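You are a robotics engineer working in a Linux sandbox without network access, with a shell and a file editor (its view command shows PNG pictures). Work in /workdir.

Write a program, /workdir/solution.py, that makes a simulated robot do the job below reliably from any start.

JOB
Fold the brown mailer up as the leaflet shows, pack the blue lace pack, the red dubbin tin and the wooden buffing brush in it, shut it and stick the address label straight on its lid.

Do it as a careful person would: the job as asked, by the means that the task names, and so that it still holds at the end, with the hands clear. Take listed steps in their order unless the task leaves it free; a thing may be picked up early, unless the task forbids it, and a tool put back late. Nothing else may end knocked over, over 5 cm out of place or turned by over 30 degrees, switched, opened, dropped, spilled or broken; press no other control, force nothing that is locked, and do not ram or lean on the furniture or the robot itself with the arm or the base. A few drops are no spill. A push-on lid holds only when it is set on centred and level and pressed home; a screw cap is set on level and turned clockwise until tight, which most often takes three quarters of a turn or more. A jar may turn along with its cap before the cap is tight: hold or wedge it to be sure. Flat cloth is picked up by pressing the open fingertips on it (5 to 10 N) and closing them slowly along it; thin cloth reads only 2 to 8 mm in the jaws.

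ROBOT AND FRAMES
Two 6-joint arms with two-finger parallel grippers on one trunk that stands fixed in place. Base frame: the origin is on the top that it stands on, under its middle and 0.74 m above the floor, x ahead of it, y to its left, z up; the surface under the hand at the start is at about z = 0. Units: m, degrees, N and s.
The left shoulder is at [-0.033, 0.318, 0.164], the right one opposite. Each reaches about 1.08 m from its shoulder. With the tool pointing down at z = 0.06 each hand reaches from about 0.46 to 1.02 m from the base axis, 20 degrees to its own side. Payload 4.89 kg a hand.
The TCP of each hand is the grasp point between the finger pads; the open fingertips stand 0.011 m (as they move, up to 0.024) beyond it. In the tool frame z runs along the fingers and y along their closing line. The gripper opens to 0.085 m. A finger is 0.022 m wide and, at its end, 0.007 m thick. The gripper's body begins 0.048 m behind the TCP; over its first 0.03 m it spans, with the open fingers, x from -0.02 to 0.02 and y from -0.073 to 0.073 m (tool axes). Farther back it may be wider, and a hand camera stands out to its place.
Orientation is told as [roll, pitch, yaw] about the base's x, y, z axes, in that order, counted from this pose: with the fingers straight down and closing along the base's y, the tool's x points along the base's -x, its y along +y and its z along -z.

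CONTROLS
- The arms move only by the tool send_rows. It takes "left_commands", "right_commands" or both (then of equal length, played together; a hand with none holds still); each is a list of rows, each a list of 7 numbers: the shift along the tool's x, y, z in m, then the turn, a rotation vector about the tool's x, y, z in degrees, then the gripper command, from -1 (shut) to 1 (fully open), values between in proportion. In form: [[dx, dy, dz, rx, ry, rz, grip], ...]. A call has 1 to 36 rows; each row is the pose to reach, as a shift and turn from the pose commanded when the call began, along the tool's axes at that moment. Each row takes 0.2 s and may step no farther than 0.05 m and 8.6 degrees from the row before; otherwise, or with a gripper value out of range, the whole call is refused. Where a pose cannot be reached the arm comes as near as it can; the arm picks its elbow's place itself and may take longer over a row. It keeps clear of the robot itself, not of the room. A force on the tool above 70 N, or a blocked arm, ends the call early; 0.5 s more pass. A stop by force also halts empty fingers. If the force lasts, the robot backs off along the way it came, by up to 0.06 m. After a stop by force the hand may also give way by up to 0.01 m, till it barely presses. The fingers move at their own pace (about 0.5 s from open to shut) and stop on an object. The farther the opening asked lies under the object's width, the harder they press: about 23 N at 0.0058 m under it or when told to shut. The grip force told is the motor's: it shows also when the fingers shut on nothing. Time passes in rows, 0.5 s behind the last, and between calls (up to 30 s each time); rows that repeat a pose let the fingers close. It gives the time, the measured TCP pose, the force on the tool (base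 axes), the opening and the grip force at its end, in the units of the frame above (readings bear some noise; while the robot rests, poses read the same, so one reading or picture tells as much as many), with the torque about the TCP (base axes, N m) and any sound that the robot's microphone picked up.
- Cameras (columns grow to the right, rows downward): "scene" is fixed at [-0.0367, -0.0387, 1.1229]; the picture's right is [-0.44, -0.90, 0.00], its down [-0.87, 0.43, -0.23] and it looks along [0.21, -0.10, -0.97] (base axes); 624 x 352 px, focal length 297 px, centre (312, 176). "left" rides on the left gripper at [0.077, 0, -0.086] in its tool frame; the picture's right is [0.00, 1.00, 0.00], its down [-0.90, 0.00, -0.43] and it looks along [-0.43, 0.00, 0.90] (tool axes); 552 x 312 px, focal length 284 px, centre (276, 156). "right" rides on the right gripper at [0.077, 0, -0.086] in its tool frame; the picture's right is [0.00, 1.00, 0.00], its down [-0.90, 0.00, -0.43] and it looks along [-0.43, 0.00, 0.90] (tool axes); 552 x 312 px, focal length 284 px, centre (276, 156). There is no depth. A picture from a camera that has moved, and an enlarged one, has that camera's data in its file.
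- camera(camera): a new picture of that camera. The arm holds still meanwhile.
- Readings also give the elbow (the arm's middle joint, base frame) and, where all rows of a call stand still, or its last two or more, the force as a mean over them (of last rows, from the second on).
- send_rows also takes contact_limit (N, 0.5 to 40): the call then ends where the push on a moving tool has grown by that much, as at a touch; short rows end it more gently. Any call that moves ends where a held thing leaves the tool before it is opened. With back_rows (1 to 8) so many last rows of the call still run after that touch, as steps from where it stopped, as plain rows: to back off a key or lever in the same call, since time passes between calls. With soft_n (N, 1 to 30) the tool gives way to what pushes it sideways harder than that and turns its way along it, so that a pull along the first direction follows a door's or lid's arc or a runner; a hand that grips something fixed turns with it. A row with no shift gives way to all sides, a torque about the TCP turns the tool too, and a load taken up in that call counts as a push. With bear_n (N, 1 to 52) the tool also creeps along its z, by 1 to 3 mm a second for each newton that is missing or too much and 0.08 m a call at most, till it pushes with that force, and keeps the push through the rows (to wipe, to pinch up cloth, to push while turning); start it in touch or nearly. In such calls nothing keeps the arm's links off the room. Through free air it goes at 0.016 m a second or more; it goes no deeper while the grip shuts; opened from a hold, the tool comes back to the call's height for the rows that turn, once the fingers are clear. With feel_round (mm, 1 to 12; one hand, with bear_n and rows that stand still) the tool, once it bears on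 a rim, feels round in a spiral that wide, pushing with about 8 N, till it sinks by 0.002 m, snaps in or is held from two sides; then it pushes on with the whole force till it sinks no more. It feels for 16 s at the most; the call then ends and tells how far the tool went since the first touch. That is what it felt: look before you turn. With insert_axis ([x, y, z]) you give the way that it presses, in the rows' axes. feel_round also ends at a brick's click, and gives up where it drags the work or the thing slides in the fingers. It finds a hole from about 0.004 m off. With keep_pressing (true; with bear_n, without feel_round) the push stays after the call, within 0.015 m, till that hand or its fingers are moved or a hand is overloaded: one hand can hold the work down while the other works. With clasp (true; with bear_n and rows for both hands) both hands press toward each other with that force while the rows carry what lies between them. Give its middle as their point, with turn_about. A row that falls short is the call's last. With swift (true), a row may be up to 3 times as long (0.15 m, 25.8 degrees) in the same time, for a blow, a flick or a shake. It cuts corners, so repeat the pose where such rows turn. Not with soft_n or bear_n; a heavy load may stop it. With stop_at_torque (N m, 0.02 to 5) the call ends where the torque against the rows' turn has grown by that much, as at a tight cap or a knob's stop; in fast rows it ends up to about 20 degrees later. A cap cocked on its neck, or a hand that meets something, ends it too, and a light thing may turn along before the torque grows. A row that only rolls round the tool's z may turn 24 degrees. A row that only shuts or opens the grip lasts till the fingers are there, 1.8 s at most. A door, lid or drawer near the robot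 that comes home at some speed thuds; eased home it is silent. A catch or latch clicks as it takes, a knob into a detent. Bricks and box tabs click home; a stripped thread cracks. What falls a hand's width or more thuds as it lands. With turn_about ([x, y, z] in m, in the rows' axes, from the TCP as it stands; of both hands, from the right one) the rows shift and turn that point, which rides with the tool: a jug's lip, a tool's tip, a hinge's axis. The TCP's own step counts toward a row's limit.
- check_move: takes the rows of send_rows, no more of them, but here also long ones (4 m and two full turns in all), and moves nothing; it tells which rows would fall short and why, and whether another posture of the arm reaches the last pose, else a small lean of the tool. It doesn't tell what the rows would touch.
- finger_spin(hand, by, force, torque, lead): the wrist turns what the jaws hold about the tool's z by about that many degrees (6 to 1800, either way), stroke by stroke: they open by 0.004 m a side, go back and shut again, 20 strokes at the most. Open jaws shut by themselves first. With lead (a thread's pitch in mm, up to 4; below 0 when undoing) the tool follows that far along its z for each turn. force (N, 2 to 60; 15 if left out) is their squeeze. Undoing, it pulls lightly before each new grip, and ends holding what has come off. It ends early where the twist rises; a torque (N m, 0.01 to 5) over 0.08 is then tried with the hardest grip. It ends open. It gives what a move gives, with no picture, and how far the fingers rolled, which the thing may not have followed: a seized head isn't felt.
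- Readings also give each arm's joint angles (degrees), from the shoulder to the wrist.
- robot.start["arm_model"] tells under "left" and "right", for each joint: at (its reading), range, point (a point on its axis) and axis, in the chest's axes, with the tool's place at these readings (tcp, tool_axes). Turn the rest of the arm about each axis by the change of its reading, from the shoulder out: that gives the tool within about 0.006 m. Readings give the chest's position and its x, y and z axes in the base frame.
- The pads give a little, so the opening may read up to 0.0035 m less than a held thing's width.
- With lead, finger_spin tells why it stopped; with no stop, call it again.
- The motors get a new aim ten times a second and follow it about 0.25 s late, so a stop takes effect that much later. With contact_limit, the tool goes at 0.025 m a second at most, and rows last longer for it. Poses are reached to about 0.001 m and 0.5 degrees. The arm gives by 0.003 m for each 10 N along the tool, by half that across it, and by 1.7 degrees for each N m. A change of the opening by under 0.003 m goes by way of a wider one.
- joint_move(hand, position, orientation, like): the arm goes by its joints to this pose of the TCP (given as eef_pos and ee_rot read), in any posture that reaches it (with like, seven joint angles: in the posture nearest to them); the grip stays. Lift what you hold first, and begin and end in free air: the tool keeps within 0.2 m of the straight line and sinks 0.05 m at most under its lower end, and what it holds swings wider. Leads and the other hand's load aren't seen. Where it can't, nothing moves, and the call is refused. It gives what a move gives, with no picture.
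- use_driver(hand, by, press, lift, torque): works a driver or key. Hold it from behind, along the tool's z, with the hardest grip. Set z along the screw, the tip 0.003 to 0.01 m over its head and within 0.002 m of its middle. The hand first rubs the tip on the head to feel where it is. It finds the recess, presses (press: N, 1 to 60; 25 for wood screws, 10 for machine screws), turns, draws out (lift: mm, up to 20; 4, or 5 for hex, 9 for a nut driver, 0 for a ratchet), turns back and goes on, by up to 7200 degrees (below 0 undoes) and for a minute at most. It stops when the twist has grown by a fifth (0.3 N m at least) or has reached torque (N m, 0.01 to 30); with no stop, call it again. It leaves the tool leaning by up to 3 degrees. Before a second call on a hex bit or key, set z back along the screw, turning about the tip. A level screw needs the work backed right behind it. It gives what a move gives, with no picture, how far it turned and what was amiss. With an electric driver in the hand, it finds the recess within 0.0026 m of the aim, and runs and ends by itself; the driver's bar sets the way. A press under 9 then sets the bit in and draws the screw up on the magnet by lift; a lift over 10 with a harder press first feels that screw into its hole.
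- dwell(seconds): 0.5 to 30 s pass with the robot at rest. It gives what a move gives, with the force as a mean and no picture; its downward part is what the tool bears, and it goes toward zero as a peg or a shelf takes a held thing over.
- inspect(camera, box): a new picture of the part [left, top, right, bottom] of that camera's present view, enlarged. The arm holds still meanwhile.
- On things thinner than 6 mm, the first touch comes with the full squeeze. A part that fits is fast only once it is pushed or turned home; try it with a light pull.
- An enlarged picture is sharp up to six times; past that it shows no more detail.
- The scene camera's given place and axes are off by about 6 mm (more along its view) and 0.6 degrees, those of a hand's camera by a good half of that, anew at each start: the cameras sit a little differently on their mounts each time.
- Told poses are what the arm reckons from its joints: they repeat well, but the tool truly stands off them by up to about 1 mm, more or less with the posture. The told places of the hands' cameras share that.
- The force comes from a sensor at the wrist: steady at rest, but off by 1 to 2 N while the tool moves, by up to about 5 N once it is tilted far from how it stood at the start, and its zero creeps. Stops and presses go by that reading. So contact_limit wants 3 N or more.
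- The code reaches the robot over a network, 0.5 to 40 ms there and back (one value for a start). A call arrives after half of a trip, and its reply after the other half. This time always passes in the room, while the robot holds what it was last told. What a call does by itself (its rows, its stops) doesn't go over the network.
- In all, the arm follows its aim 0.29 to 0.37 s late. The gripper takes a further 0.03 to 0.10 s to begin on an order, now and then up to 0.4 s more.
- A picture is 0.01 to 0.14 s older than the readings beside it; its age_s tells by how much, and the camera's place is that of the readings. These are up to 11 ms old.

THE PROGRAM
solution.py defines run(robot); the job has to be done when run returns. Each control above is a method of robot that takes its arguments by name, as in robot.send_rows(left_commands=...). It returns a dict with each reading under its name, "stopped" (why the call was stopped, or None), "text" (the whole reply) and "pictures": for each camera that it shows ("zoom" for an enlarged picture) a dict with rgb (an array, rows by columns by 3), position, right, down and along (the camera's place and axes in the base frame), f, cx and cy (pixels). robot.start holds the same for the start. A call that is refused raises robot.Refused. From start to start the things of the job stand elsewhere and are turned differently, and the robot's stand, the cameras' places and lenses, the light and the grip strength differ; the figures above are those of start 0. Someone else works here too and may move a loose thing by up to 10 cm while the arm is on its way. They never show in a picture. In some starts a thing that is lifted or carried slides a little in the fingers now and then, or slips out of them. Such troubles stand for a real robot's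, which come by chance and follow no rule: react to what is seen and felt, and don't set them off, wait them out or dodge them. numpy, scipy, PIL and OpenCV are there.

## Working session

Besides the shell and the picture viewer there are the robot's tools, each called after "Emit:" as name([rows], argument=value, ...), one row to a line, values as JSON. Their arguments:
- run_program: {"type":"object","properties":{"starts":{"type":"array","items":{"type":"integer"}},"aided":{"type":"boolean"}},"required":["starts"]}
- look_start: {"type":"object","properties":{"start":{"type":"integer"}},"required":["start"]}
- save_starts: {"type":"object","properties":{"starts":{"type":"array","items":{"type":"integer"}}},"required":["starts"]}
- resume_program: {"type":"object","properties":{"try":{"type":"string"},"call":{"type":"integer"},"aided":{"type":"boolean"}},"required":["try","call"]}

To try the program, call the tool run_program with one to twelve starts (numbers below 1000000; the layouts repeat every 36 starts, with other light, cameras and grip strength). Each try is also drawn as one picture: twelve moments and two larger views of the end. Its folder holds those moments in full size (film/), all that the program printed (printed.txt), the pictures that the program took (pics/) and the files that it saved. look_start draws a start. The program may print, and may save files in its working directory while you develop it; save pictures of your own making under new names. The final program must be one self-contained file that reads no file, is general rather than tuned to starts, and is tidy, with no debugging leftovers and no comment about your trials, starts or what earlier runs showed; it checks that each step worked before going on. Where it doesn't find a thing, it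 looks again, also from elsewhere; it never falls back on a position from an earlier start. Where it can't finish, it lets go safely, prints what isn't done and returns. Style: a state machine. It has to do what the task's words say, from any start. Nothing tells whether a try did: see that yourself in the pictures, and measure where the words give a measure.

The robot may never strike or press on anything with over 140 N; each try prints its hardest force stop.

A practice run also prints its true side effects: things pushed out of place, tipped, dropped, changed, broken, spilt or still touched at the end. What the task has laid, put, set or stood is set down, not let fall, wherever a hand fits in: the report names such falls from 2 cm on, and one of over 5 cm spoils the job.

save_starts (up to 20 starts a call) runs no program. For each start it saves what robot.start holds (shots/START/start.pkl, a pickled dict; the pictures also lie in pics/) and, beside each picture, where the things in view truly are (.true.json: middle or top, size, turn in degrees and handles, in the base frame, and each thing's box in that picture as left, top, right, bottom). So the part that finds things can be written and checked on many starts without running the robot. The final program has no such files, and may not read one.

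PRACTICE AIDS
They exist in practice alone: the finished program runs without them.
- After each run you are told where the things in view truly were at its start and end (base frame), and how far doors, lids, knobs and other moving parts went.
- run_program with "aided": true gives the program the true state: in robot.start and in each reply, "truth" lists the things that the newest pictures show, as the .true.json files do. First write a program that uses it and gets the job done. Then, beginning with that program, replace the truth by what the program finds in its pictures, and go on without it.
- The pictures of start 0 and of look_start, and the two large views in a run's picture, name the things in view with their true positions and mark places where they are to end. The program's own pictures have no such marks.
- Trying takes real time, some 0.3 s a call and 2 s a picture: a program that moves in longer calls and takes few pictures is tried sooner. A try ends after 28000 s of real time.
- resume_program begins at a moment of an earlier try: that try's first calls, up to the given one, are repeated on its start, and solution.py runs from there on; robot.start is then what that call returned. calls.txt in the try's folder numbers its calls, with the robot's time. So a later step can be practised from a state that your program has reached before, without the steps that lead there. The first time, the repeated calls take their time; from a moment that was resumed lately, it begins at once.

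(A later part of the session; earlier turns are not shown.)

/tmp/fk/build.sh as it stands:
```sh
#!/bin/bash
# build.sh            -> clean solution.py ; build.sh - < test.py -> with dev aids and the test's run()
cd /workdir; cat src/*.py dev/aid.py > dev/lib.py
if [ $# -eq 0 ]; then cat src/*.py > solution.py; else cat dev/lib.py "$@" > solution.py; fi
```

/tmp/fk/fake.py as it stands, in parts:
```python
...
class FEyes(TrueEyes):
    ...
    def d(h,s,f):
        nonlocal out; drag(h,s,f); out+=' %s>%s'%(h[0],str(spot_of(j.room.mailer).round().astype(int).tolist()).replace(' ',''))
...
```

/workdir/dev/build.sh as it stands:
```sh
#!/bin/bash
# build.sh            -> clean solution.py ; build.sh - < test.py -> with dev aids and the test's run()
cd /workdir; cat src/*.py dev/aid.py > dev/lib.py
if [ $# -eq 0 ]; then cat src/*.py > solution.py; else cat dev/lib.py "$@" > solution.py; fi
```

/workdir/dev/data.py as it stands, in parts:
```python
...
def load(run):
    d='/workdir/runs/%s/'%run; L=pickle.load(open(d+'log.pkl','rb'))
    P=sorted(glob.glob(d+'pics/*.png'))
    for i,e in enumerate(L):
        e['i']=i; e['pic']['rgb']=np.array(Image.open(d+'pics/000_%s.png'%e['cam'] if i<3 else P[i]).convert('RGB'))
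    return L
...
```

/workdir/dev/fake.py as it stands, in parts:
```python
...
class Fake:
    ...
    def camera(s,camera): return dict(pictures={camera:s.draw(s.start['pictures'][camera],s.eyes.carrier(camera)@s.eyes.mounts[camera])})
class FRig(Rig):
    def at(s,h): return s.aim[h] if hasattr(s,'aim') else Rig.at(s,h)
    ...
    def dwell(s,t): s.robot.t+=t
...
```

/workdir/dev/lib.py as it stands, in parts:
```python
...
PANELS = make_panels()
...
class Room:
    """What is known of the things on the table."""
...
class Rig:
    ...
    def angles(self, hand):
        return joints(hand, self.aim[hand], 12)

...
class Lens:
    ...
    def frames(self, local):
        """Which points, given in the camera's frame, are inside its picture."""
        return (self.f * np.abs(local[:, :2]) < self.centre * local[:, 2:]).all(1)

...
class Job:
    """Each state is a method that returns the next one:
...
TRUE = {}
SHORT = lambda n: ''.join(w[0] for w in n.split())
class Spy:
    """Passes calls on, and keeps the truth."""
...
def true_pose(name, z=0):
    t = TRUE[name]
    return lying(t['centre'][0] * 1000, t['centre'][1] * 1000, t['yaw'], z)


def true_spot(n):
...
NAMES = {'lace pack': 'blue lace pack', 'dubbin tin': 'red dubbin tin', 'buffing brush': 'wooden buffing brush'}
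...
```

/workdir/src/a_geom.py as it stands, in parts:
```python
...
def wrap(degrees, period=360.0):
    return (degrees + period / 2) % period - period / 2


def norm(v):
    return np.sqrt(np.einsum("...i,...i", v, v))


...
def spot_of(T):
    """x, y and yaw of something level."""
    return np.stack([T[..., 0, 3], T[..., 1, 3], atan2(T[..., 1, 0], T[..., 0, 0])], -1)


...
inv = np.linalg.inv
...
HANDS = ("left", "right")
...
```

```bash
cd /workdir; cat dev/t_rec.py dev/t_full.py dev/data.py dev/maps.py dev/layouts.py dev/ed.py; ls runs | tail -5; ls runs/071_start9 runs/071_start9/pics | head -30
```

```text
import pickle, copy, traceback, sys
def disc(x, y, r, z=0):
    return np.array([(x, y, z)] + [(x + k * r * cos(a), y + k * r * sin(a), z) for a in range(0, 360, 45) for k in (0.5, 1)])
class Eyes(Looker, TrueEyes):
    def __init__(s, rig, room):
        Looker.__init__(s, rig, room) if 'pictures' in rig.reading and 'left' in rig.reading['pictures'] and 'right' in rig.reading['pictures'] else None
        s.rig, s.room, s.log = rig, room, []
        def miss(L): return np.mean([norm(np.subtract(L[0][k]['centre'][:2], TRUE[k]['centre'][:2])) for k in L[0] if k in TRUE])
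        T, (room.table, room.walls) = LAYOUTS[FORCE] if FORCE is not None else min(LAYOUTS, key=miss)
        room.table, room.walls = np.array(room.table), np.array(room.walls)
        for k in T: TRUE.setdefault(k, T[k])
        fill_room(room)
        for cam, p in rig.reading.get('pictures', {}).items(): s.note(cam, p, 'start')
    def note(s, cam, p, tag):
        s.log.append(dict(call=s.rig.robot.calls, cam=cam, tag=tag, pic={k: v for k, v in p.items() if k != 'rgb'}, at={h: s.rig.at(h) for h in HANDS},
                          gap={h: s.rig.opening(h) for h in HANDS}, true=dict(TRUE), fresh=list(s.rig.robot.fresh), prior=s.room.mailer, folds=dict(s.room.folds)))
    def snap(s, cams, tag=None):
        tag = tag or '/'.join(f.name for f in traceback.extract_stack()[-6:-1])
        s.seen = set()
        for cam in cams:
            s.note(cam, s.rig.robot.camera(camera=cam)['pictures'][cam], tag); s.seen |= set(s.rig.robot.fresh)
        pickle.dump(s.log, open('log.pkl', 'wb'))
        if 'address label' in s.seen and 'guess' in TRUE['label feeder']:
            T = true_pose('address label') @ pose((0, 36.3, 0)); TRUE['label feeder'] = dict(centre=T[:3, 3] / 1000, yaw=spot_of(T)[2])
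        fill_room(s.room)
    def see(s, points, d, tag, **k):
        h = s.go_and_see(points, d, **k)
        if h: s.snap([h], tag); return s.rig.at(h) @ s.mounts[h]
        print('no view', tag, points[0]); return np.eye(4)
    def survey(s):
        s.room.headroom = 280
        for hand, k in (('left', 1), ('right', -1)):
            ts = [(120, 200), (400, 250), (330, 680), (50, 800), (-200, 280)]
            for x, y in ts:
                if s.room.wall_distance(np.array([x, k * y])) > 50: s.see(disc(x, k * y, 150), 520, 'survey', hands=[hand])
        s.room.headroom = 0; s.snap(['scene'], 'survey')
        TrueEyes.find_mailer(s)
        for hand in HANDS:
            seen = []
            for d in (380, 260, 320): seen.append(s.see(apply(s.room.mailer, disc(0, 60, 170)), d, 'calib', hands=[hand], unlike=seen))
    def find_mailer(s):
        if getattr(s, 'when', 0) == s.rig.reading['clock']: return
        s.snap([h for h in HANDS if norm(s.rig.aim[h][:3, 3] - s.room.mailer[:3, 3]) < 420] + ['scene'] * ('check_in_place' not in traceback.extract_stack()[-2].name))
        if 'brown mailer' not in s.seen: s.see(apply(s.room.mailer, disc(0, 0, 100, 30)), 350, 'over')
        s.when = s.rig.reading['clock']; old = s.room.mailer; TrueEyes.find_mailer(s)
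        e = spot_of(inv(old) @ s.room.mailer)
        if np.abs(e).max() > 4: print('  off', e.round(), traceback.extract_stack()[-3].name, end='')
    def find_goods(s, name, hand=None):
        p = TrueEyes.find_goods(s, name)
        s.snap([hand]) if hand else s.see(disc(*p[:2, 3], 60, 20), 300, 'goods')
        q = TrueEyes.find_goods(s, name)
        if norm(p[:3, 3] - q[:3, 3]) > 3: print('  goods off', spot_of(inv(p) @ q).round(), end='')
        return q
    def find_label(s, hand=None):
        p = TrueEyes.find_label(s)
        s.snap([hand]) if hand else s.see(disc(*p[:2, 3], 55, 75), 220, 'label')
        q = TrueEyes.find_label(s)
        if norm(p[:3, 3] - q[:3, 3]) > 3: print('  label off', spot_of(inv(p) @ q).round(), end='')
        return q
    def verify(s, step):
        s.find_mailer(); out = ''; last = s.__dict__.setdefault('last', {})
        for n, t in sorted(TRUE.items()):
            if 'now' in t and abs(t['now'] - last.get(n, 0)) > 4: out += ' %s=%.0f' % (SHORT(n), t['now']); last[n] = t['now']
        for n in [NAMES[x] for x in step.result if x in NAMES] + ['address label'] * (step.name in ('label', 'smooth')):
            if n in TRUE: out += ' %s t%s' % (spot_of(inv(true_pose('brown mailer')) @ true_pose(n)).round(), TRUE[n].get('tilt'))
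        print(' #%d t%.0f %s @%s%s' % (s.rig.robot.calls, s.rig.reading['clock'], step.name, spot_of(s.room.mailer).round().astype(int), out))
        bad = [n for n, v in s.room.folds.items() if n in s.seen and n in PANELS and abs(TRUE[n]['now'] - v) > 33]
        if bad: raise Trouble('BAD %s' % bad)
    def final(s):
        s.see(apply(s.room.mailer, disc(0, 0, 80, 79)), 260, 'end')
class Job(Job):
    def recover(j, e):
        print('\nFAIL #%d' % j.robot.calls, e, '/'.join(f.name for f in traceback.extract_tb(e.__traceback__)[1:])); j.eyes.snap(['scene', 'left', 'right'], 'fail')
        return super().recover(e)
FORCE = None
def run(robot):
    Job(Spy(robot)).run()
import pickle,glob,numpy as np,cv2
from PIL import Image
def load(run):
    d='/workdir/runs/%s/'%run; L=pickle.load(open(d+'log.pkl','rb'))
    P=sorted(glob.glob(d+'pics/*.png'))
    for i,e in enumerate(L):
        e['i']=i; e['pic']['rgb']=np.array(Image.open(d+'pics/000_%s.png'%e['cam'] if i<3 else P[i]).convert('RGB'))
    return L
def sheet(ims,cols,w,labels=None,name='m'):
    T=[]
    for k,im in enumerate(ims):
        t=cv2.resize(np.ascontiguousarray(im),(w,int(w*ims[0].shape[0]/ims[0].shape[1])),interpolation=cv2.INTER_AREA)
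        if labels: cv2.putText(t,str(labels[k]),(2,12),0,0.45,(255,255,0),1)
        T.append(t)
    while len(T)%cols: T.append(T[0]*0)
    Image.fromarray(np.vstack([np.hstack(T[k:k+cols]) for k in range(0,len(T),cols)])).save('/workdir/pics/%s.png'%name)
RUNS=['071_start%d'%n for n in (1,2,5,9,20,29,4,10,19,23,27,28)]
import sys,pickle
from lib import *
from PIL import Image
def draw(room,folds,steps,name):
    xs,ys=np.arange(100,640,15),np.arange(-500,520,15); tiles=[]
    boxes, rim = standing_boxes([folds]), mailer_rim(folds)
    reach=hauls(room,folds); ok=reach.spots[np.isfinite(reach.cost)]
    for yaw in range(-180,180,15):
        S=np.array([(x,y,yaw) for x in xs[::-1] for y in ys[::-1]],float); F=lying(*S.T)
        free=room.mailer_gap(F,rim)[0]>10; im=np.zeros((len(S),3),np.uint8); im[free]=90
        fit=np.zeros(len(S),bool)
        for g in reach.grips: fit[free]|=grip_fits(room,*g[:2],F[free],rim,boxes)
        im[fit]=(0,0,255)
        o=ok[np.abs(wrap(ok[:,2]-yaw))<=6]
        if len(o): im[fit&(np.abs(S[:,None,:2]-o[:,:2]).max(-1).min(1)<=10)]=(0,200,255)
        good=np.zeros(len(S),bool); good[free]=np.isfinite(rate_step(room,steps,F[free],10)[0]); im[good,0]=255
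        t=cv2.resize(im.reshape(len(xs),len(ys),3),None,fx=3,fy=3,interpolation=0); cv2.putText(t,str(yaw),(2,12),0,0.4,(255,255,0)); t[0]=t[:,0]=255; tiles.append(t)
    return np.vstack([np.hstack(tiles[k:k+6]) for k in range(0,24,6)])
ims=[]
for n in sys.argv[1:]:
    room=pickle.load(open('/tmp/fail%s.pkl'%n,'rb'))[0]; print(n,room.folds,room.table,room.walls,{k:spot_of(b.frame).round() for k,b in room.blocks.items()})
    stage = next(s for s in (folding_steps, packing_steps, closing_steps) if s(room, room.folds))
    ims.append(draw(room,room.folds,stage(room,room.folds),n))
Image.fromarray(np.vstack(ims)).save('/workdir/pics/m.png')
import json,glob,numpy as np
# (feeder, leaflet, board) read off the pictures where the saved truth lacks them; table edges
FEED={4:(88,142,-108),8:(86,-151,88),10:(140,165,-82),13:(140,130,-95),14:(150,-90,100),18:(110,175,-70),19:(110,165,-65),21:(160,200,-85),22:(140,165,-92),24:(125,60,-92),25:(125,175,-70),28:(130,185,-80),30:(115,200,-118),32:(85,-150,92),34:(130,215,-65),35:(110,-150,85)}
BOARD={0:(150,-680,90),24:(130,-740,60),11:(190,190,15),18:(330,-640,-40)}
EDGE={1:395,2:420,3:385,5:385,7:410,8:350,9:410,11:400,12:400,14:400,15:390,16:385,17:385,20:390,29:430,31:390,32:395,33:380,35:380}
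def layout(s):
    T={}
    for f in sum((glob.glob('/workdir/shots/%d/pics/*.true.json'%k) for k in range(s,200,36)),[]):
        for v in json.load(open(f)).values():
            if isinstance(v,list):
                for t in v: T[t['name'].replace('brown mailer ','')]=t
    def put(n,v): T.setdefault(n,dict(guess=1,centre=[v[0]/1000,v[1]/1000,0],yaw=v[2]))
    if 'address label' in T and 'label feeder' not in T:
        t=T['address label']; a=np.radians(t['yaw']); T['label feeder']=dict(centre=[t['centre'][0]-.0363*np.sin(a),t['centre'][1]+.0363*np.cos(a),0],yaw=t['yaw'])
    if s in FEED: put('label feeder',FEED[s])
    if s in BOARD: put('goods board',BOARD[s])
    if s in LEAF: x,y,a=LEAF[s]; put('mailer leaflet',(x-96*np.sin(np.radians(a)),y+96*np.cos(np.radians(a)),a))
    x0=(-470 if s in(8,32,35) else -420) if s in EDGE else (-140 if s in (4,18,19,22,25,30) else -90)
    y0=END[s]-2000*(s in EDGE)
    table=np.array([[x0,y0],[x0+810,y0+2000]],float)
    walls=table+[[-25,-25],[25,25]]; walls[int(s in EDGE),0]=1000 if s in EDGE else -1000
    return T,(table,walls)
LEAF={1:(-191,271,91),2:(-164,235,80),3:(-171,350,80),5:(-157,394,84),7:(-155,279,95),8:(-196,220,78),9:(-167,344,90),11:(-177,-213,92),12:(-162,366,86),14:(-198,295,93),15:(-178,360,103),16:(-161,248,84),17:(-158,323,96),20:(-193,264,96),29:(-185,365,94),31:(-160,290,83),32:(-222,210,87),33:(-203,273,91),35:(-219,188,91)}
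END=dict(enumerate([-925,1020,1020,1120,-975,1120,-1025,1020,970,1070,-925,520,1120,-1025,1020,1120,1020,1070,-975,-975,1020,-925,-975,-925,-1025,-975,-1275,-1025,-925,1120,-875,1070,970,1020,-925,970]))
def sub(f,a,b):
    f='/workdir/'+f; s=open(f).read(); assert s.count(a)>=1,(f,a); open(f,'w').write(s.replace(a,b))
def swap(f,start,end,new):
    f='/workdir/'+f; s=open(f).read(); i=s.index(start); j=s.index(end,i+1) if end else len(s); open(f,'w').write(s[:i]+new+s[j:])
078_start23
078_start6
078_start9
079_start9
080_start9
runs/071_start9:
calls.txt
film
film.png
log.pkl
pics
printed.txt
solution.py

runs/071_start9/pics:
000_left.json
000_left.png
000_right.json
000_right.png
000_scene.json
000_scene.png
004_left.json
004_left.png
006_left.json
006_left.png
009_left.json
009_left.png
011_left.json
011_left.png
014_left.json
014_left.png
016_right.json
016_right.png
019_right.json
019_right.png
```

```bash
cd /workdir; cat src/f_sight.py
```

```text
# --------------------------------------------------------------------------
# Finding things in pictures
# --------------------------------------------------------------------------

def camera_pose(picture):
    axes = np.transpose([picture[name] for name in ("right", "down", "along")])
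    return pose(1000 * np.array(picture["position"]), Rotation.from_matrix(axes).as_matrix())


def hidden(eye, points, balls, radii):
    """Which points a set of balls hides from the eye."""
    rays, balls = np.float32(points - eye), np.float32(balls - eye)
    reach = norm(rays)[:, None]
    ahead = rays @ balls.T / reach
    along = np.clip(ahead, 0, reach)
    return (along * (along - 2 * ahead) < np.float32(radii ** 2 - norm(balls) ** 2)).any(1)


def ramp(value, none, full):
    return np.clip((value - none) / (full - none), 0, 1)


COLOURS = {
    "brown": lambda view, red, yellow, warmth: ramp(warmth, 3, 26) * ramp(view.logs[..., 2], 548, 535),
    "pale": lambda view, red, yellow, warmth: ramp(warmth, 24, 1),
    "orange": lambda view, red, yellow, warmth: ramp(red - 0.2 * yellow, 8, 19) * ramp(red, 50, 38),
    "red": lambda view, red, yellow, warmth: ramp(red - 0.6 * yellow, 8, 45),
    "blue": lambda view, red, yellow, warmth: ramp(warmth, -3, -40),
    "cream": lambda view, red, yellow, warmth: ramp(yellow, 0, 5),
    "grey": lambda view, red, yellow, warmth: ramp(np.hypot(cv2.blur(red, (5, 5)) / 2, cv2.blur(yellow, (5, 5))), 4.5, 1.5),
    "vivid": lambda view, red, yellow, warmth: ramp(np.hypot(red, yellow), 10, 25),
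    "dark": lambda view, red, yellow, warmth: ramp(view.shade(), 25, 70) * ramp(np.hypot(red, yellow), 32, 20),
    "light": lambda view, red, yellow, warmth: ramp(view.shade(), 85, 5),
}


class Lens:
    """What is learnt of a camera: how it really sits on its mount, and the colour that it gives the grey table."""

    def __init__(self, name, picture):
        self.name, self.offset, self.white, self.balanced = name, np.eye(4), np.float32([2, 2]), False
        self.f, self.centre = picture["f"], np.array([picture["cx"], picture["cy"]]) - 0.5
        self.spread = np.repeat((6.0, 0.6) if name == "scene" else (3.5, 0.35), 3)
        self.wobble = 12.0 if name == "scene" else 4.0  # how far off one picture's place may be

    def frames(self, local):
        """Which points, given in the camera's frame, are inside its picture."""
        return (self.f * np.abs(local[:, :2]) < self.centre * local[:, 2:]).all(1)

    def balance(self, views):
        """Finds the commonest near-grey between the robot's feet."""
        points = dots(range(-60, 340, 12), range(-480, 481, 12), 0)
        logs = np.vstack([sample(view.logs, view.pixels(points)[0][None])[0][view.sees(points)] for view in views])
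        tints = -np.diff(logs[(logs.max(1) < 550) & (logs.min(1) > 460)])
        for reach in (16, 12, 8, 6, 4):
            near = norm(tints - self.white) < reach
            if near.sum() > 40:
                self.white, self.balanced = np.median(tints[near], 0), True


class View:
    """A picture, less the parts that the robot covers."""

    def __init__(self, lens, picture, balls, radii):
        self.lens, self.told = lens, camera_pose(picture)
        self.f, self.centre, self.colours = lens.f, lens.centre, {}
        self.logs = 100 * np.log(cv2.GaussianBlur(np.float32(picture["rgb"]), (0, 0), 0.7) + 8)
        rows, columns = self.logs.shape[:2]
        v, u = np.mgrid[1.5:rows:4, 1.5:columns:4]
        rays = np.stack([u - self.centre[0], v - self.centre[1], 0 * u + self.f], -1).reshape(-1, 3)
        covered = hidden(np.zeros(3), 3000 / self.f * rays, apply(inv(self.told), balls), radii + 4).reshape(u.shape)
        self.open = np.float32(cv2.resize(np.float32(covered), (columns, rows)) == 0)
        if lens.name == "scene":  # dark housings stand close before it
            self.open *= 1 - cv2.dilate(cv2.erode(np.uint8(self.shade() > 50), np.ones((31, 31))), np.ones((41, 41)))

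    def eye(self):
        return self.told @ self.lens.offset

    def pixels(self, points):
        """Where points show in the picture, and where they are in the camera's frame."""
        local = apply(inv(self.eye()), points)
        return self.centre + self.f * local[..., :2] / np.maximum(local[..., 2:], 10), local

    def sees(self, points):
        pixels, local = self.pixels(points)
        return (sample(self.open, pixels[None])[0] == 1) & (local[:, 2] > 30)

    def silhouette(self, faces):
        mask = np.zeros(self.open.shape, np.uint8)
        for face in faces:
            pixels, local = self.pixels(face)
            if (local[:, 2] > 10).sum() > 2:
                cv2.fillPoly(mask, [np.int32(16 * pixels[local[:, 2] > 10])], 1, shift=4)
        return np.float32(mask)

    def tints(self):
        """Redness and yellowness against the table's grey, and the warmth of both, which is 30 for the card."""
        red, yellow = (self.logs[..., k] - self.logs[..., k + 1] - self.lens.white[k] for k in (0, 1))
        return red, yellow, 0.47 * red + 0.88 * yellow

    def shade(self):
        """How much darker than the light parts of the picture each pixel is."""
        return np.percentile(self.logs[::4, ::4, 2], 80) - self.logs[..., 2]

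    def colour(self, name):
        """How much each pixel looks like this colour, from 0 to 1."""
        white, image = self.colours.get(name, (None, None))
        if white is not self.lens.white:
            white, image = self.colours[name] = self.lens.white, COLOURS[name](self, *self.tints())
        return image

    def flattened(self, image, corner, step, size):
        """An image of this view, laid on a level grid (rows along x) that begins at a corner."""
        inward = inv(self.eye())
        plane = np.column_stack([step * inward[:3, 1], step * inward[:3, 0], apply(inward, corner)])
        to_pixels = np.array([(self.f, 0, self.centre[0]), (0, self.f, self.centre[1]), Z]) @ plane
        flat = cv2.warpPerspective(image, to_pixels, tuple(size[::-1]), flags=cv2.INTER_LINEAR | cv2.WARP_INVERSE_MAP)
        flat[np.add.outer(plane[2, 1] * np.arange(size[0]), plane[2, 0] * np.arange(size[1])) + plane[2, 2] < 30] = 0
        return flat


def sample(image, pixels):
    return cv2.remap(image, np.float32(pixels), None, cv2.INTER_LINEAR)


def slab(outline, low, high):
    """The faces of an upright prism."""
    under, over = (np.array([(x, y, z) for x, y, *_ in outline], float) for z in (low, high))
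    return [over, under] + [np.array([under[k - 1], under[k], over[k], over[k - 1]]) for k in range(len(outline))]


def oblong(width, length):
    return [(x * width / 2, y * length / 2) for x, y in ((1, -1), (1, 1), (-1, 1), (-1, -1))]


def dots(xs, ys, z):
    return np.array([(x, y, z) for x in xs for y in ys], float)


class Figure:
    """The look of a rigid thing: faces whose outline parts its colour from the rest, and marks and
    blanks where that colour is and where it isn't. Its state is its spot."""

    def __init__(self, colour, faces, marks, blanks, period=360.0, edge_colour=None):
        self.colour, self.edge_colour, self.period = colour, edge_colour or colour, period
        self.outlines = [along_outline(face, 6) for face in faces]
        self.marks, self.blanks = marks, blanks
        self.least_share = 0.36 if edge_colour else 0.55

    def faces(self, state):
        frame = lying(*state)
        return [apply(frame, outline) for outline in self.outlines]


class MailerFigure(Figure):
    """The mailer with its creases at these angles. Its state is its spot and the angles
    of the creases that are off the table and not locked by the folds made so far."""

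    def __init__(self, angles, folds):
        self.angles, self.loose, poses = angles, {}, panel_poses(angles)
        locked = [f"{side} {name}" for side in SIDES if f"{side} inner wall" in folds for name in SIDE_PANELS]
        for name, (parent, _, _) in PANELS.items():
            if (name in angles or parent in self.loose) and name not in locked:
                self.loose[name] = 14 if name in angles and name != "lid" else 10
        if "lid" in folds:
            self.loose = {"front wall": 4, "back wall": 2, "lid": 6}
        marks = [apply(T, 0.85 * along_outline(PANELS[name][2], 45) + 0.15 * PANELS[name][2].mean(0))
                 for name, T in poses.items()]
        around = dots(range(-300, 301, 25), range(-175, 351, 25), 0)
        off = box_distance(mailer_boxes(np.eye(4), [angles]), around)
        super().__init__("brown", [outline for _, _, outline in PANELS.values()], np.vstack(marks),
                         around[(off > 14) & (off < 40)])
        self.skins = [(1,) if T[2, 2] == 1 else (1, -1) for T in poses.values()]

    def angles_at(self, state):
        return {**self.angles, **dict(zip(self.loose, state[3:]))}

    def faces(self, state):
        frame, poses = lying(*state[:3]), panel_poses(self.angles_at(state))
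        return [apply(frame @ T, outline + skin * CARD / 2 * Z)
                for T, outline, skins in zip(poses.values(), self.outlines, self.skins) for skin in skins]


def slab_figure(colour, outline, low, high, border=8.0, period=180.0):
    faces = slab(outline, low, high)[:1 if low == high else None]
    rim = along_outline(faces[0], 2 * border)
    inside, outside = (rim * (*(1 + s * border / np.max(outline, 0)), 1) for s in (-0.8, 1.5))
    return Figure(colour, faces, inside, outside, period)


@functools.cache
def goods_figure(name, level):
    width, length, height = GOODS[name]
    if name == "dubbin tin":
        return slab_figure("red", [width / 2 * heading(a)[:2] for a in range(0, 360, 12)], level, level + height, period=1)
    colour, bare = ("blue", 0) if name == "lace pack" else ("orange", 8)
    return slab_figure(colour, oblong(width, length), level + bare, level + height)


FIGURES = {
    "mailer": MailerFigure({}, {}),
    "leaflet": Figure("brown", [apply(LEAFLET_FACE @ pose(151.5 * Y), slab(oblong(420, 303), 0, 0)[0])],
                      apply(LEAFLET_FACE, dots(range(-162, 163, 81), (65, 195), 0)),
                      apply(LEAFLET_FACE, dots(range(-162, 163, 54), (15, 145, 255), 0)), edge_colour="cream"),
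    "board": slab_figure("brown", oblong(140, 270), 0, BOARD_TOP, 14),
    "feeder": Figure("dark", slab(oblong(*LABEL), 0, FEEDER_TOP)[:1],
                     np.vstack([dots(range(-50, 51, 25), (55, 85), FEEDER_TOP), dots((-55, 55), (-5, 15, 35), FEEDER_TOP)]),
                     dots((-41, -14, 14, 41), (-10, 14, 38), FEEDER_TOP), edge_colour="light"),
    **{name: goods_figure(name, BOARD_TOP) for name in GOODS},
}
FEEDER_BODY = Figure("dark", slab(np.add(oblong(120, 110), (0, 40)), 0, FEEDER_TOP), FIGURES["feeder"].marks, None)
STUCK_LABEL = slab_figure("pale", oblong(*LABEL), LABEL_AT[2], LABEL_AT[2], 5)
ROUGH = np.array([10.0, 10.0, 6.0])  # how far off a spot may be before it is fitted


def mosaic(views, votes, corner, step, size):
    """The mean of the views' votes (value times weight, weight) on a level grid, and their weight."""
    total = sum(view.flattened(vote, corner, step, size) for view, vote in zip(views, votes))
    return total[..., 0] / (total[..., 1] + 0.1), total[..., 1]


def colour_votes(views, colour):
    return [np.dstack([(2 * view.colour(colour) - 1) * view.open, view.open]) for view in views]


def table_extent(views):
    """The lowest and highest x and y at which the views show the grey table, or the robot stands on it."""
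    corner, step, extent = np.array([-800.0, -1600.0]), 5, np.array([(-20.0, -490.0), (130.0, 490.0)])
    if views:
        votes = [vote * (view.logs.max(2, keepdims=True) < 552) for view, vote in zip(views, colour_votes(views, "grey"))]
        grey = np.uint8(mosaic(views, votes, (*corner, 0), step, (360, 640))[0] > 0.1)
        grey = cv2.morphologyEx(grey, cv2.MORPH_OPEN, np.ones((9, 9)))
        for axis in (0, 1):
            span = [*extent[:, axis], *(corner[axis] + step * np.flatnonzero(grey.sum(1 - axis) * step > 160))]
            extent[:, axis] = min(span), max(span)
    return extent


def clutter(views, table, known):
    """Blocks for the coloured things on the table that are none of those known, given as sets of points."""
    votes, step, blocks = colour_votes(views, "vivid"), 10, {}
    for view, vote in zip(views, votes):
        hulls = [points[cv2.convexHull(np.float32(view.pixels(points)[0]), returnPoints=False)[:, 0]] for points in known]
        vote *= 1 - cv2.dilate(view.silhouette(hulls), np.ones((7, 7)))[..., None]
    vivid = mosaic(views, votes, (*(table[0] + 20), 0), step, np.int32((table[1] - table[0] - 40) / step))[0] > 0.6
    for k, cells in enumerate(ndimage.find_objects(ndimage.label(ndimage.binary_opening(vivid, np.ones((4, 4))))[0])):
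        low, high = (table[0] + 20 + step * np.array([getattr(cut, end) for cut in cells]) for end in ("start", "stop"))
        blocks[f"clutter {k}"] = Box(np.eye(4), (*(low - step), 0), (*high, 60))
    return blocks


def locate(figure, views, low, high):
    """The few spots between two corners at which a figure's marks agree best with the views, and how well (up to 1)."""
    points = np.vstack([figure.marks, figure.blanks])
    weights = np.concatenate([np.full(len(each), s / len(each)) for each, s in ((figure.marks, 1), (figure.blanks, -1))])
    step = 5 if norm(points[:, :2]).max() < 120 else 10
    reach = int(norm(points[:, :2]).max() / step) + 1
    cells = np.int32((np.subtract(high, low)) / step) + 1
    levels, level_of = np.unique(np.round(points[:, 2] / 6) * 6, return_inverse=True)
    votes = colour_votes(views, figure.colour)
    maps = [cv2.blur(mosaic(views, votes, (*(np.array(low) - reach * step), z), step, cells + 2 * reach)[0], (2, 2))
            for z in levels]
    best, yaws = np.full(cells, -np.inf, np.float32), np.zeros(cells)
    for yaw in np.arange(0, figure.period, min(150 / reach, 8)):
        places = np.minimum(np.int32(np.round((points @ rot(Z, yaw).T)[:, :2] / step + 0.5)) + reach, 2 * reach)
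        score = np.zeros(cells, np.float32)
        for (i, j), level, weight in zip(places, level_of, weights):
            cv2.scaleAdd(maps[level][i:i + cells[0], j:j + cells[1]], weight / 2, score, score)
        yaws[score > best], best = yaw, np.maximum(best, score)
    peaks = np.argwhere(best == ndimage.maximum_filter(best, 5))
    peaks = peaks[np.argsort(-best[tuple(peaks.T)])[:4]]
    return [(np.append(low + step * peak, yaws[tuple(peak)]), best[tuple(peak)]) for peak in peaks]


TAPS = np.arange(-14, 15)


def find_edges(view, image, faces, reach):
    """Looks across a figure's outline for the edge of its colour, up to `reach` away. Returns the outline's points
    in view (their numbers, places in the camera's frame, normals) and the edge's offsets in pixels, or NaN."""
    pixels, local = view.pixels(np.vstack(faces))
    ahead = view.pixels(np.vstack([np.roll(face, -1, 0) for face in faces]))[0] - pixels
    behind = pixels - view.pixels(np.vstack([np.roll(face, 1, 0) for face in faces]))[0]
    normals = ahead[:, ::-1] * (1, -1) / (norm(ahead)[:, None] + 1e-9)
    sides = sample(view.silhouette(faces), pixels[:, None] + normals[:, None] * np.array([-3, -1.6, 1.6, 3])[:, None])
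    outward = np.round(sides) @ (1, 1, -1, -1) / 2
    straight = (ahead * behind).sum(1) > 0.8 * norm(ahead) * norm(behind)
    rows = np.flatnonzero((np.abs(outward) == 1) & straight & (local[:, 2] > 30) & (norm(ahead) > 0.7))
    normals, stride = normals[rows] * outward[rows, None], np.maximum(reach * view.f / local[rows, 2] / 10, 0.6)
    if not len(rows):
        return rows, local[rows], normals, stride
    across = pixels[rows, None] + (stride[:, None] * normals)[:, None] * TAPS[:, None]
    profile, seen = sample(image, across), sample(view.open, across) == 1
    contrast = ndimage.correlate1d(profile, np.array([1, 1, 1, 1, 0, -1, -1, -1, -1]) / 4, mode="nearest")
    contrast *= ndimage.minimum_filter1d(seen, 7, mode="constant")
    peak = (contrast - 0.012 * np.abs(TAPS)).argmax(1)
    slope = np.maximum(-np.diff(profile), 0) ** 2 * (np.abs(TAPS[1:] - 0.5 - TAPS[peak, None]) < 3)
    offsets = stride * (slope @ (TAPS[1:] - 0.5)) / (slope.sum(1) + 1e-9)
    offsets[contrast[np.arange(len(rows)), peak] < 0.33] = np.nan
    kept = seen[:, np.abs(TAPS) <= 4].all(1)
    return rows[kept], local[rows[kept]], normals[kept], offsets[kept]


class Fit:
    """A figure's state, fitted to the edges in some views from a guess that is good to about `spread`.
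    `error` is what remains of that, and `shares` tells for each view how much of the outline was found in place."""

    def __init__(self, figure, views, guess, spread, reaches=(24, 16, 10, 6, 4, 3), lenses=()):
        self.figure, self.views, self.state, size = figure, views, np.array(guess, float), len(guess)
        spreads = np.concatenate([spread, *(lens.spread for lens in lenses), *([view.lens.wobble] * 3 for view in views)])
        images, gone = [view.colour(figure.edge_colour) for view in views], np.zeros(len(spreads))
        self.radius = norm(figure.marks[:, :2] - figure.marks[:, :2].mean(0)).max()
        for reach in np.minimum(reaches, 4 + self.radius / 5):
            faces = figure.faces(self.state)
            motions = np.stack([np.vstack(figure.faces(self.state + nudge)) - np.vstack(faces)
                                for nudge in 0.01 * np.eye(size)], -1) / 0.01
            parts = []
            for k, (view, image) in enumerate(zip(views, images)):
                rows, local, normals, offsets = find_edges(view, image, faces, reach)
                across = np.column_stack([normals, -(normals * local[:, :2]).sum(1) / local[:, 2]])
                slopes = np.zeros((len(rows), len(spreads)))
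                slopes[:, :size] = np.einsum("ni,nij->nj", across @ view.eye()[:3, :3].T, motions[rows])
                if view.lens in lenses:
                    first = size + 6 * lenses.index(view.lens)
                    slopes[:, first:first + 6] = -np.hstack([across, np.radians(np.cross(local, across))])
                first = size + 6 * len(lenses) + 3 * k
                slopes[:, first:first + 3] = -across
                pixel = local[:, 2] / view.f
                parts.append((slopes, offsets * pixel, np.hypot(0.7, 0.5 * pixel), np.full(len(rows), k)))
            slopes, offsets, noise, view_of = map(np.concatenate, zip(*parts))
            found, offsets = np.isfinite(offsets), np.nan_to_num(offsets)
            misses = offsets
            for tolerance in np.geomspace(reach, 0.3, 7):
                weights = found / (1 + (misses / (noise + tolerance)) ** 2) ** 2 / (2.5 * noise) ** 2
                firmness = (slopes.T * weights) @ slopes + np.diag(spreads ** -2.0)
                change = np.linalg.solve(firmness, slopes.T @ (weights * offsets) - gone / spreads ** 2)
                misses = offsets - slopes @ change
            gone[:size + 6 * len(lenses)] += change[:size + 6 * len(lenses)]
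            self.state += change[:size]
            for lens, shift in zip(lenses, change[size:size + 6 * len(lenses)].reshape(-1, 6)):
                lens.offset = lens.offset @ pose(shift[:3], Rotation.from_rotvec(shift[3:], degrees=True).as_matrix())
        good = found & (np.abs(misses) < 2.5 * noise)
        self.error = np.sqrt(np.diag(inv(firmness)))[:size]
        self.counts = np.bincount(view_of, minlength=len(views))
        self.shares = np.bincount(view_of, good, len(views)) / np.maximum(self.counts, 1)
        self.share = good.sum() / max(len(good), 12)

    def is_sure(self):
        """Whether both the outline and the colour are where they should be."""
        marks = apply(lying(*self.state[:3]), self.figure.marks)
        tones = np.concatenate([sample(view.colour(self.figure.colour), view.pixels(marks)[0][None])[0][view.sees(marks)]
                                for view in self.views])
        return self.share > self.figure.least_share and tones.sum() > 0.4 * len(tones)

    def doubt(self):
        """How far off its spot may still be."""
        return norm(self.error[:3] * (1, 1, min(self.radius, 150) / 60 * (self.figure.period > 1)))

    def lead_over(self, other):
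        """By how many pixels it agrees better with the views' colours than another fit does."""
        votes = colour_votes(self.views, self.figure.colour)
        mine, theirs = (fit.figure.faces(fit.state) for fit in (self, other))
        return sum((vote[..., 0] * (view.silhouette(mine) - view.silhouette(theirs))).sum()
                   for view, vote in zip(self.views, votes))
```

```bash
cd /workdir; cat > dev/t_rec.py <<'EOF'
import pickle, traceback, sys
def V(v): return ','.join('%.0f' % x for x in v)
class Rec(Spy):
    """Records every reply, for replay."""
    def __init__(s, robot):
        s.replies, s.pics, s.job = [], [], None
        s.out, s.rep = open('trace.txt', 'w'), open('replies.pkl', 'wb')
        Spy.__init__(s, robot)
    def note(s, r):
        Spy.note(s, r)
        bare = {k: v for k, v in r.items() if k not in ('pictures', 'text')}
        bare['pictures'] = {c: {k: v for k, v in p.items() if k != 'rgb'} for c, p in (r.get('pictures') or {}).items()}
        pickle.dump(bare, s.rep); s.rep.flush()
        for n in s.fresh: SEEN[n] = s.calls
        j = s.job
        for c, p in bare['pictures'].items():
            e = dict(call=s.calls + 1, cam=c, tag='/'.join(f.name for f in traceback.extract_stack()[-9:-3] if '<' not in f.name), pic=p, true=dict(TRUE), fresh=list(s.fresh))
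            if j: e.update(at={h: j.rig.at(h) for h in HANDS}, aim=dict(j.rig.aim), gap=dict(j.rig.gap), prior=j.room.mailer, folds=dict(j.room.folds), angles=dict(j.room.angles))
            s.pics.append(e)
        if r.get('stopped') and 'as was asked' not in r['stopped']: s.say('   #%d stop: %s' % (s.calls + 1, r['stopped'][:90]))
        if r.get('heard'): s.say('   #%d heard %s' % (s.calls + 1, r['heard']))
        return r
    def say(s, text): print(text, file=s.out, flush=True)
SEEN = {}
def errors(j):
    room, out = j.room, ''
    if room.mailer is None: return ''
    if 'brown mailer' in TRUE:
        e = spot_of(inv(true_pose('brown mailer')) @ room.mailer)
        if norm(e * (1, 1, 2)) > 2.5: out += ' ERR(%s)%s' % (V(e), '' if j.robot.calls - SEEN['brown mailer'] < 3 else 'old')
    return out
def traced(j, name):
    state = getattr(j, name)
    def wrapper():
        R, room = j.robot, j.room
        if name in ('plan', 'verify'):
            pickle.dump(dict(room=room, lenses=j.eyes.lenses, mounts=j.eyes.mounts, aim=j.rig.aim, gap=j.rig.gap, state=name,
                             job={k: getattr(j, k) for k in ('itinerary', 'way', 'hauls_made', 'setbacks')}), open('s%d.pkl' % R.calls, 'wb'))
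        head, c0, p0, way, haul = '#%d t%.0f %s' % (R.calls, j.rig.reading['clock'], name), time.process_time(), len(R.pics), j.way, j.haul
        if name == 'drag': head += ' %s%s to %s' % (haul[0][0], '@' if 'push' in haul[1].legs else '_' if 'on' in haul[1].legs else '>', V(spot_of(haul[2][-1])))
        elif way and name not in ('plan', 'verify', 'recover'): head += ' ' + way.hand[0]
        try:
            return state()
        except Exception as e:
            head += ' !!%s: %s [%s]' % (type(e).__name__, str(e)[:110], '/'.join(f.name for f in traceback.extract_tb(e.__traceback__)[2:7]))
            raise
        finally:
            if name == 'survey' and room.mailer is not None:
                head += ' table %s walls %s %s' % (V(room.table.ravel()), V(room.walls.ravel()), [V(b.frame[:2, 3]) for k, b in room.blocks.items() if 'clut' in k])
                for n in room.frames:
                    try: head += ' %s(%s)' % (SHORT(n), V(wrap(spot_of(room.frames[n]) - true_spot(n), np.array([1e9, 1e9, 180])))) if n != 'label' else ''
                    except KeyError: head += ' %s@%s' % (SHORT(n), V(spot_of(room.frames[n])))
            if name in ('plan', 'survey') and room.mailer is not None: head += ' @' + V(spot_of(room.mailer))
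            if name != 'drag': head += errors(j)
            if name == 'verify':
                last = j.__dict__.setdefault('last', {})
                for n in PANELS:
                    t, m = TRUE.get(n, {}).get('now'), room.angles.get(n, 0)
                    if abs((t or m) - last.get(n, 0)) > 4: head += ' %s=%s%s' % (SHORT(n), '%.0f' % t if t is not None else '', '/%.0f' % m if t is None or abs(m - t) > 4 else ''); last[n] = t or m
                for n in [NAMES[x] for x in way.step.result if x in NAMES] + ['address label'] * (way.step.name in ('label', 'smooth')):
                    if n in TRUE: head += ' %s t%s' % (V(spot_of(inv(true_pose('brown mailer')) @ true_pose(n))), TRUE[n].get('tilt'))
                if j.label_spot: head += ' label ' + V(j.label_spot)
            R.say(head + ' p%d c%.0f' % (len(R.pics) - p0, time.process_time() - c0))
            pickle.dump(R.pics, open('log.pkl', 'wb'))
    wrapper.__name__ = name
    return wrapper
def instrument(j):
    j.robot.job = j
    for name in ['survey', 'plan', 'drag', 'stow', 'stick', 'verify', 'recover', 'finish'] + [f.__name__ for f in j.steps.values()]:
        setattr(j, name, traced(j, name))
    j.steps = {k: getattr(j, f.__name__) for k, f in j.steps.items()}
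class Here(pickle.Unpickler):
    def find_class(s, m, n): return globals()[n] if n in globals() and not m.startswith(('numpy', 'builtins')) else super().find_class(m, n)
RESUME = None
def restore(R, path):
    S = Here(open(path, 'rb')).load()
    R.start = dict(R.dwell(seconds=0.5), pictures={c: R.camera(camera=c)['pictures'][c] for c in ('scene', 'left', 'right')})
    j = Job(R); j.room.__dict__.update(S['room'].__dict__); j.__dict__.update(S['job']); j.surveyed = True
    j.eyes.lenses, j.eyes.mounts, j.eyes.newest = S['lenses'], S['mounts'], {}; j.rig.gap = S['gap']
    instrument(j); j.survey = getattr(j, S['state'])
    return j
def run(robot):
    import types
    m = sys.modules[Room.__module__] = types.ModuleType(Room.__module__); m.__dict__.update(globals())
    R = Rec(robot)
    if RESUME: j = restore(R, RESUME)
    else: j = Job(R); instrument(j)
    j.run()
    print('t%.0f calls %d pics %d cpu %.0f' % (j.rig.reading['clock'], R.calls, len(R.pics), time.process_time()))
EOF
cat runs/080_start9/printed.txt | head -5; grep -n "__name__\|__module__" runs/*/printed.txt | head -3; cd dev; ./build.sh; time OMP_NUM_THREADS=1 timeout 500 python fake.py -v 9 19
```

```text
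left 220 0 0 10 1 aim z 0.0 at z -0.1 [-2.8  1.3 10.2]
 []
the arm stopped: stopped in row 4 (left hand): the force on the tool passed its limit at 70 N (the readings are from after the stop); the commanded pose is now the measured one
left 220 0 0 10 0 aim z -3.0 at z -0.1 [-2.4  0.3 10.2]
   (40, 0) tip [39.  0.  0.] card [24.  2.] 1.0 F [-5.  0. 12.] tilt [ 0.  0. -0.] g0
9: survey t80 p22 c10 [  5.   5.  -5. -15.] [] r_188,221,2 r_313,235,4 FRr36 r>272,114,-56 LIr24 BAl90 SIr245 l>273,155,-127 SIl245 PIl269 PIl0 PIl0 r>273,154,-103 WIl0 r>314,155,29 WIl0 SHl66 PEr64 SMl0 sim 574 cpu 80 pics 151
19: survey t58 p22 c12 [ 5.  5. -5. -5.] [] l_74,-268,-111 l@48,-273,-101 l@45,-234,-71 l_22,-166,-66 FRr309 r>302,-167,90 LIr418 r_301,-107,90 BAr154 r>281,73,90 l>400,313,-90 SIl245 r>375,193,78 SIl659 r>354,252,-90 SIr245 r>351,231,-78 PIr348 PIr44 PIr0 r>290,51,-90 WIl0 WIr171 l>387,49,-161 SHl0 PEl554 SMl0 sim 692 cpu 148 pics 190
real	2m30.073s
user	3m49.206s
sys	0m0.588s
```

```bash
cd /workdir; dev/build.sh dev/t_rec.py; python -c "import solution" && cd dev && (OMP_NUM_THREADS=1 nohup nice -n 19 python fake.py > /tmp/survey1.txt 2>&1 &)
```

```text
(no output)
```

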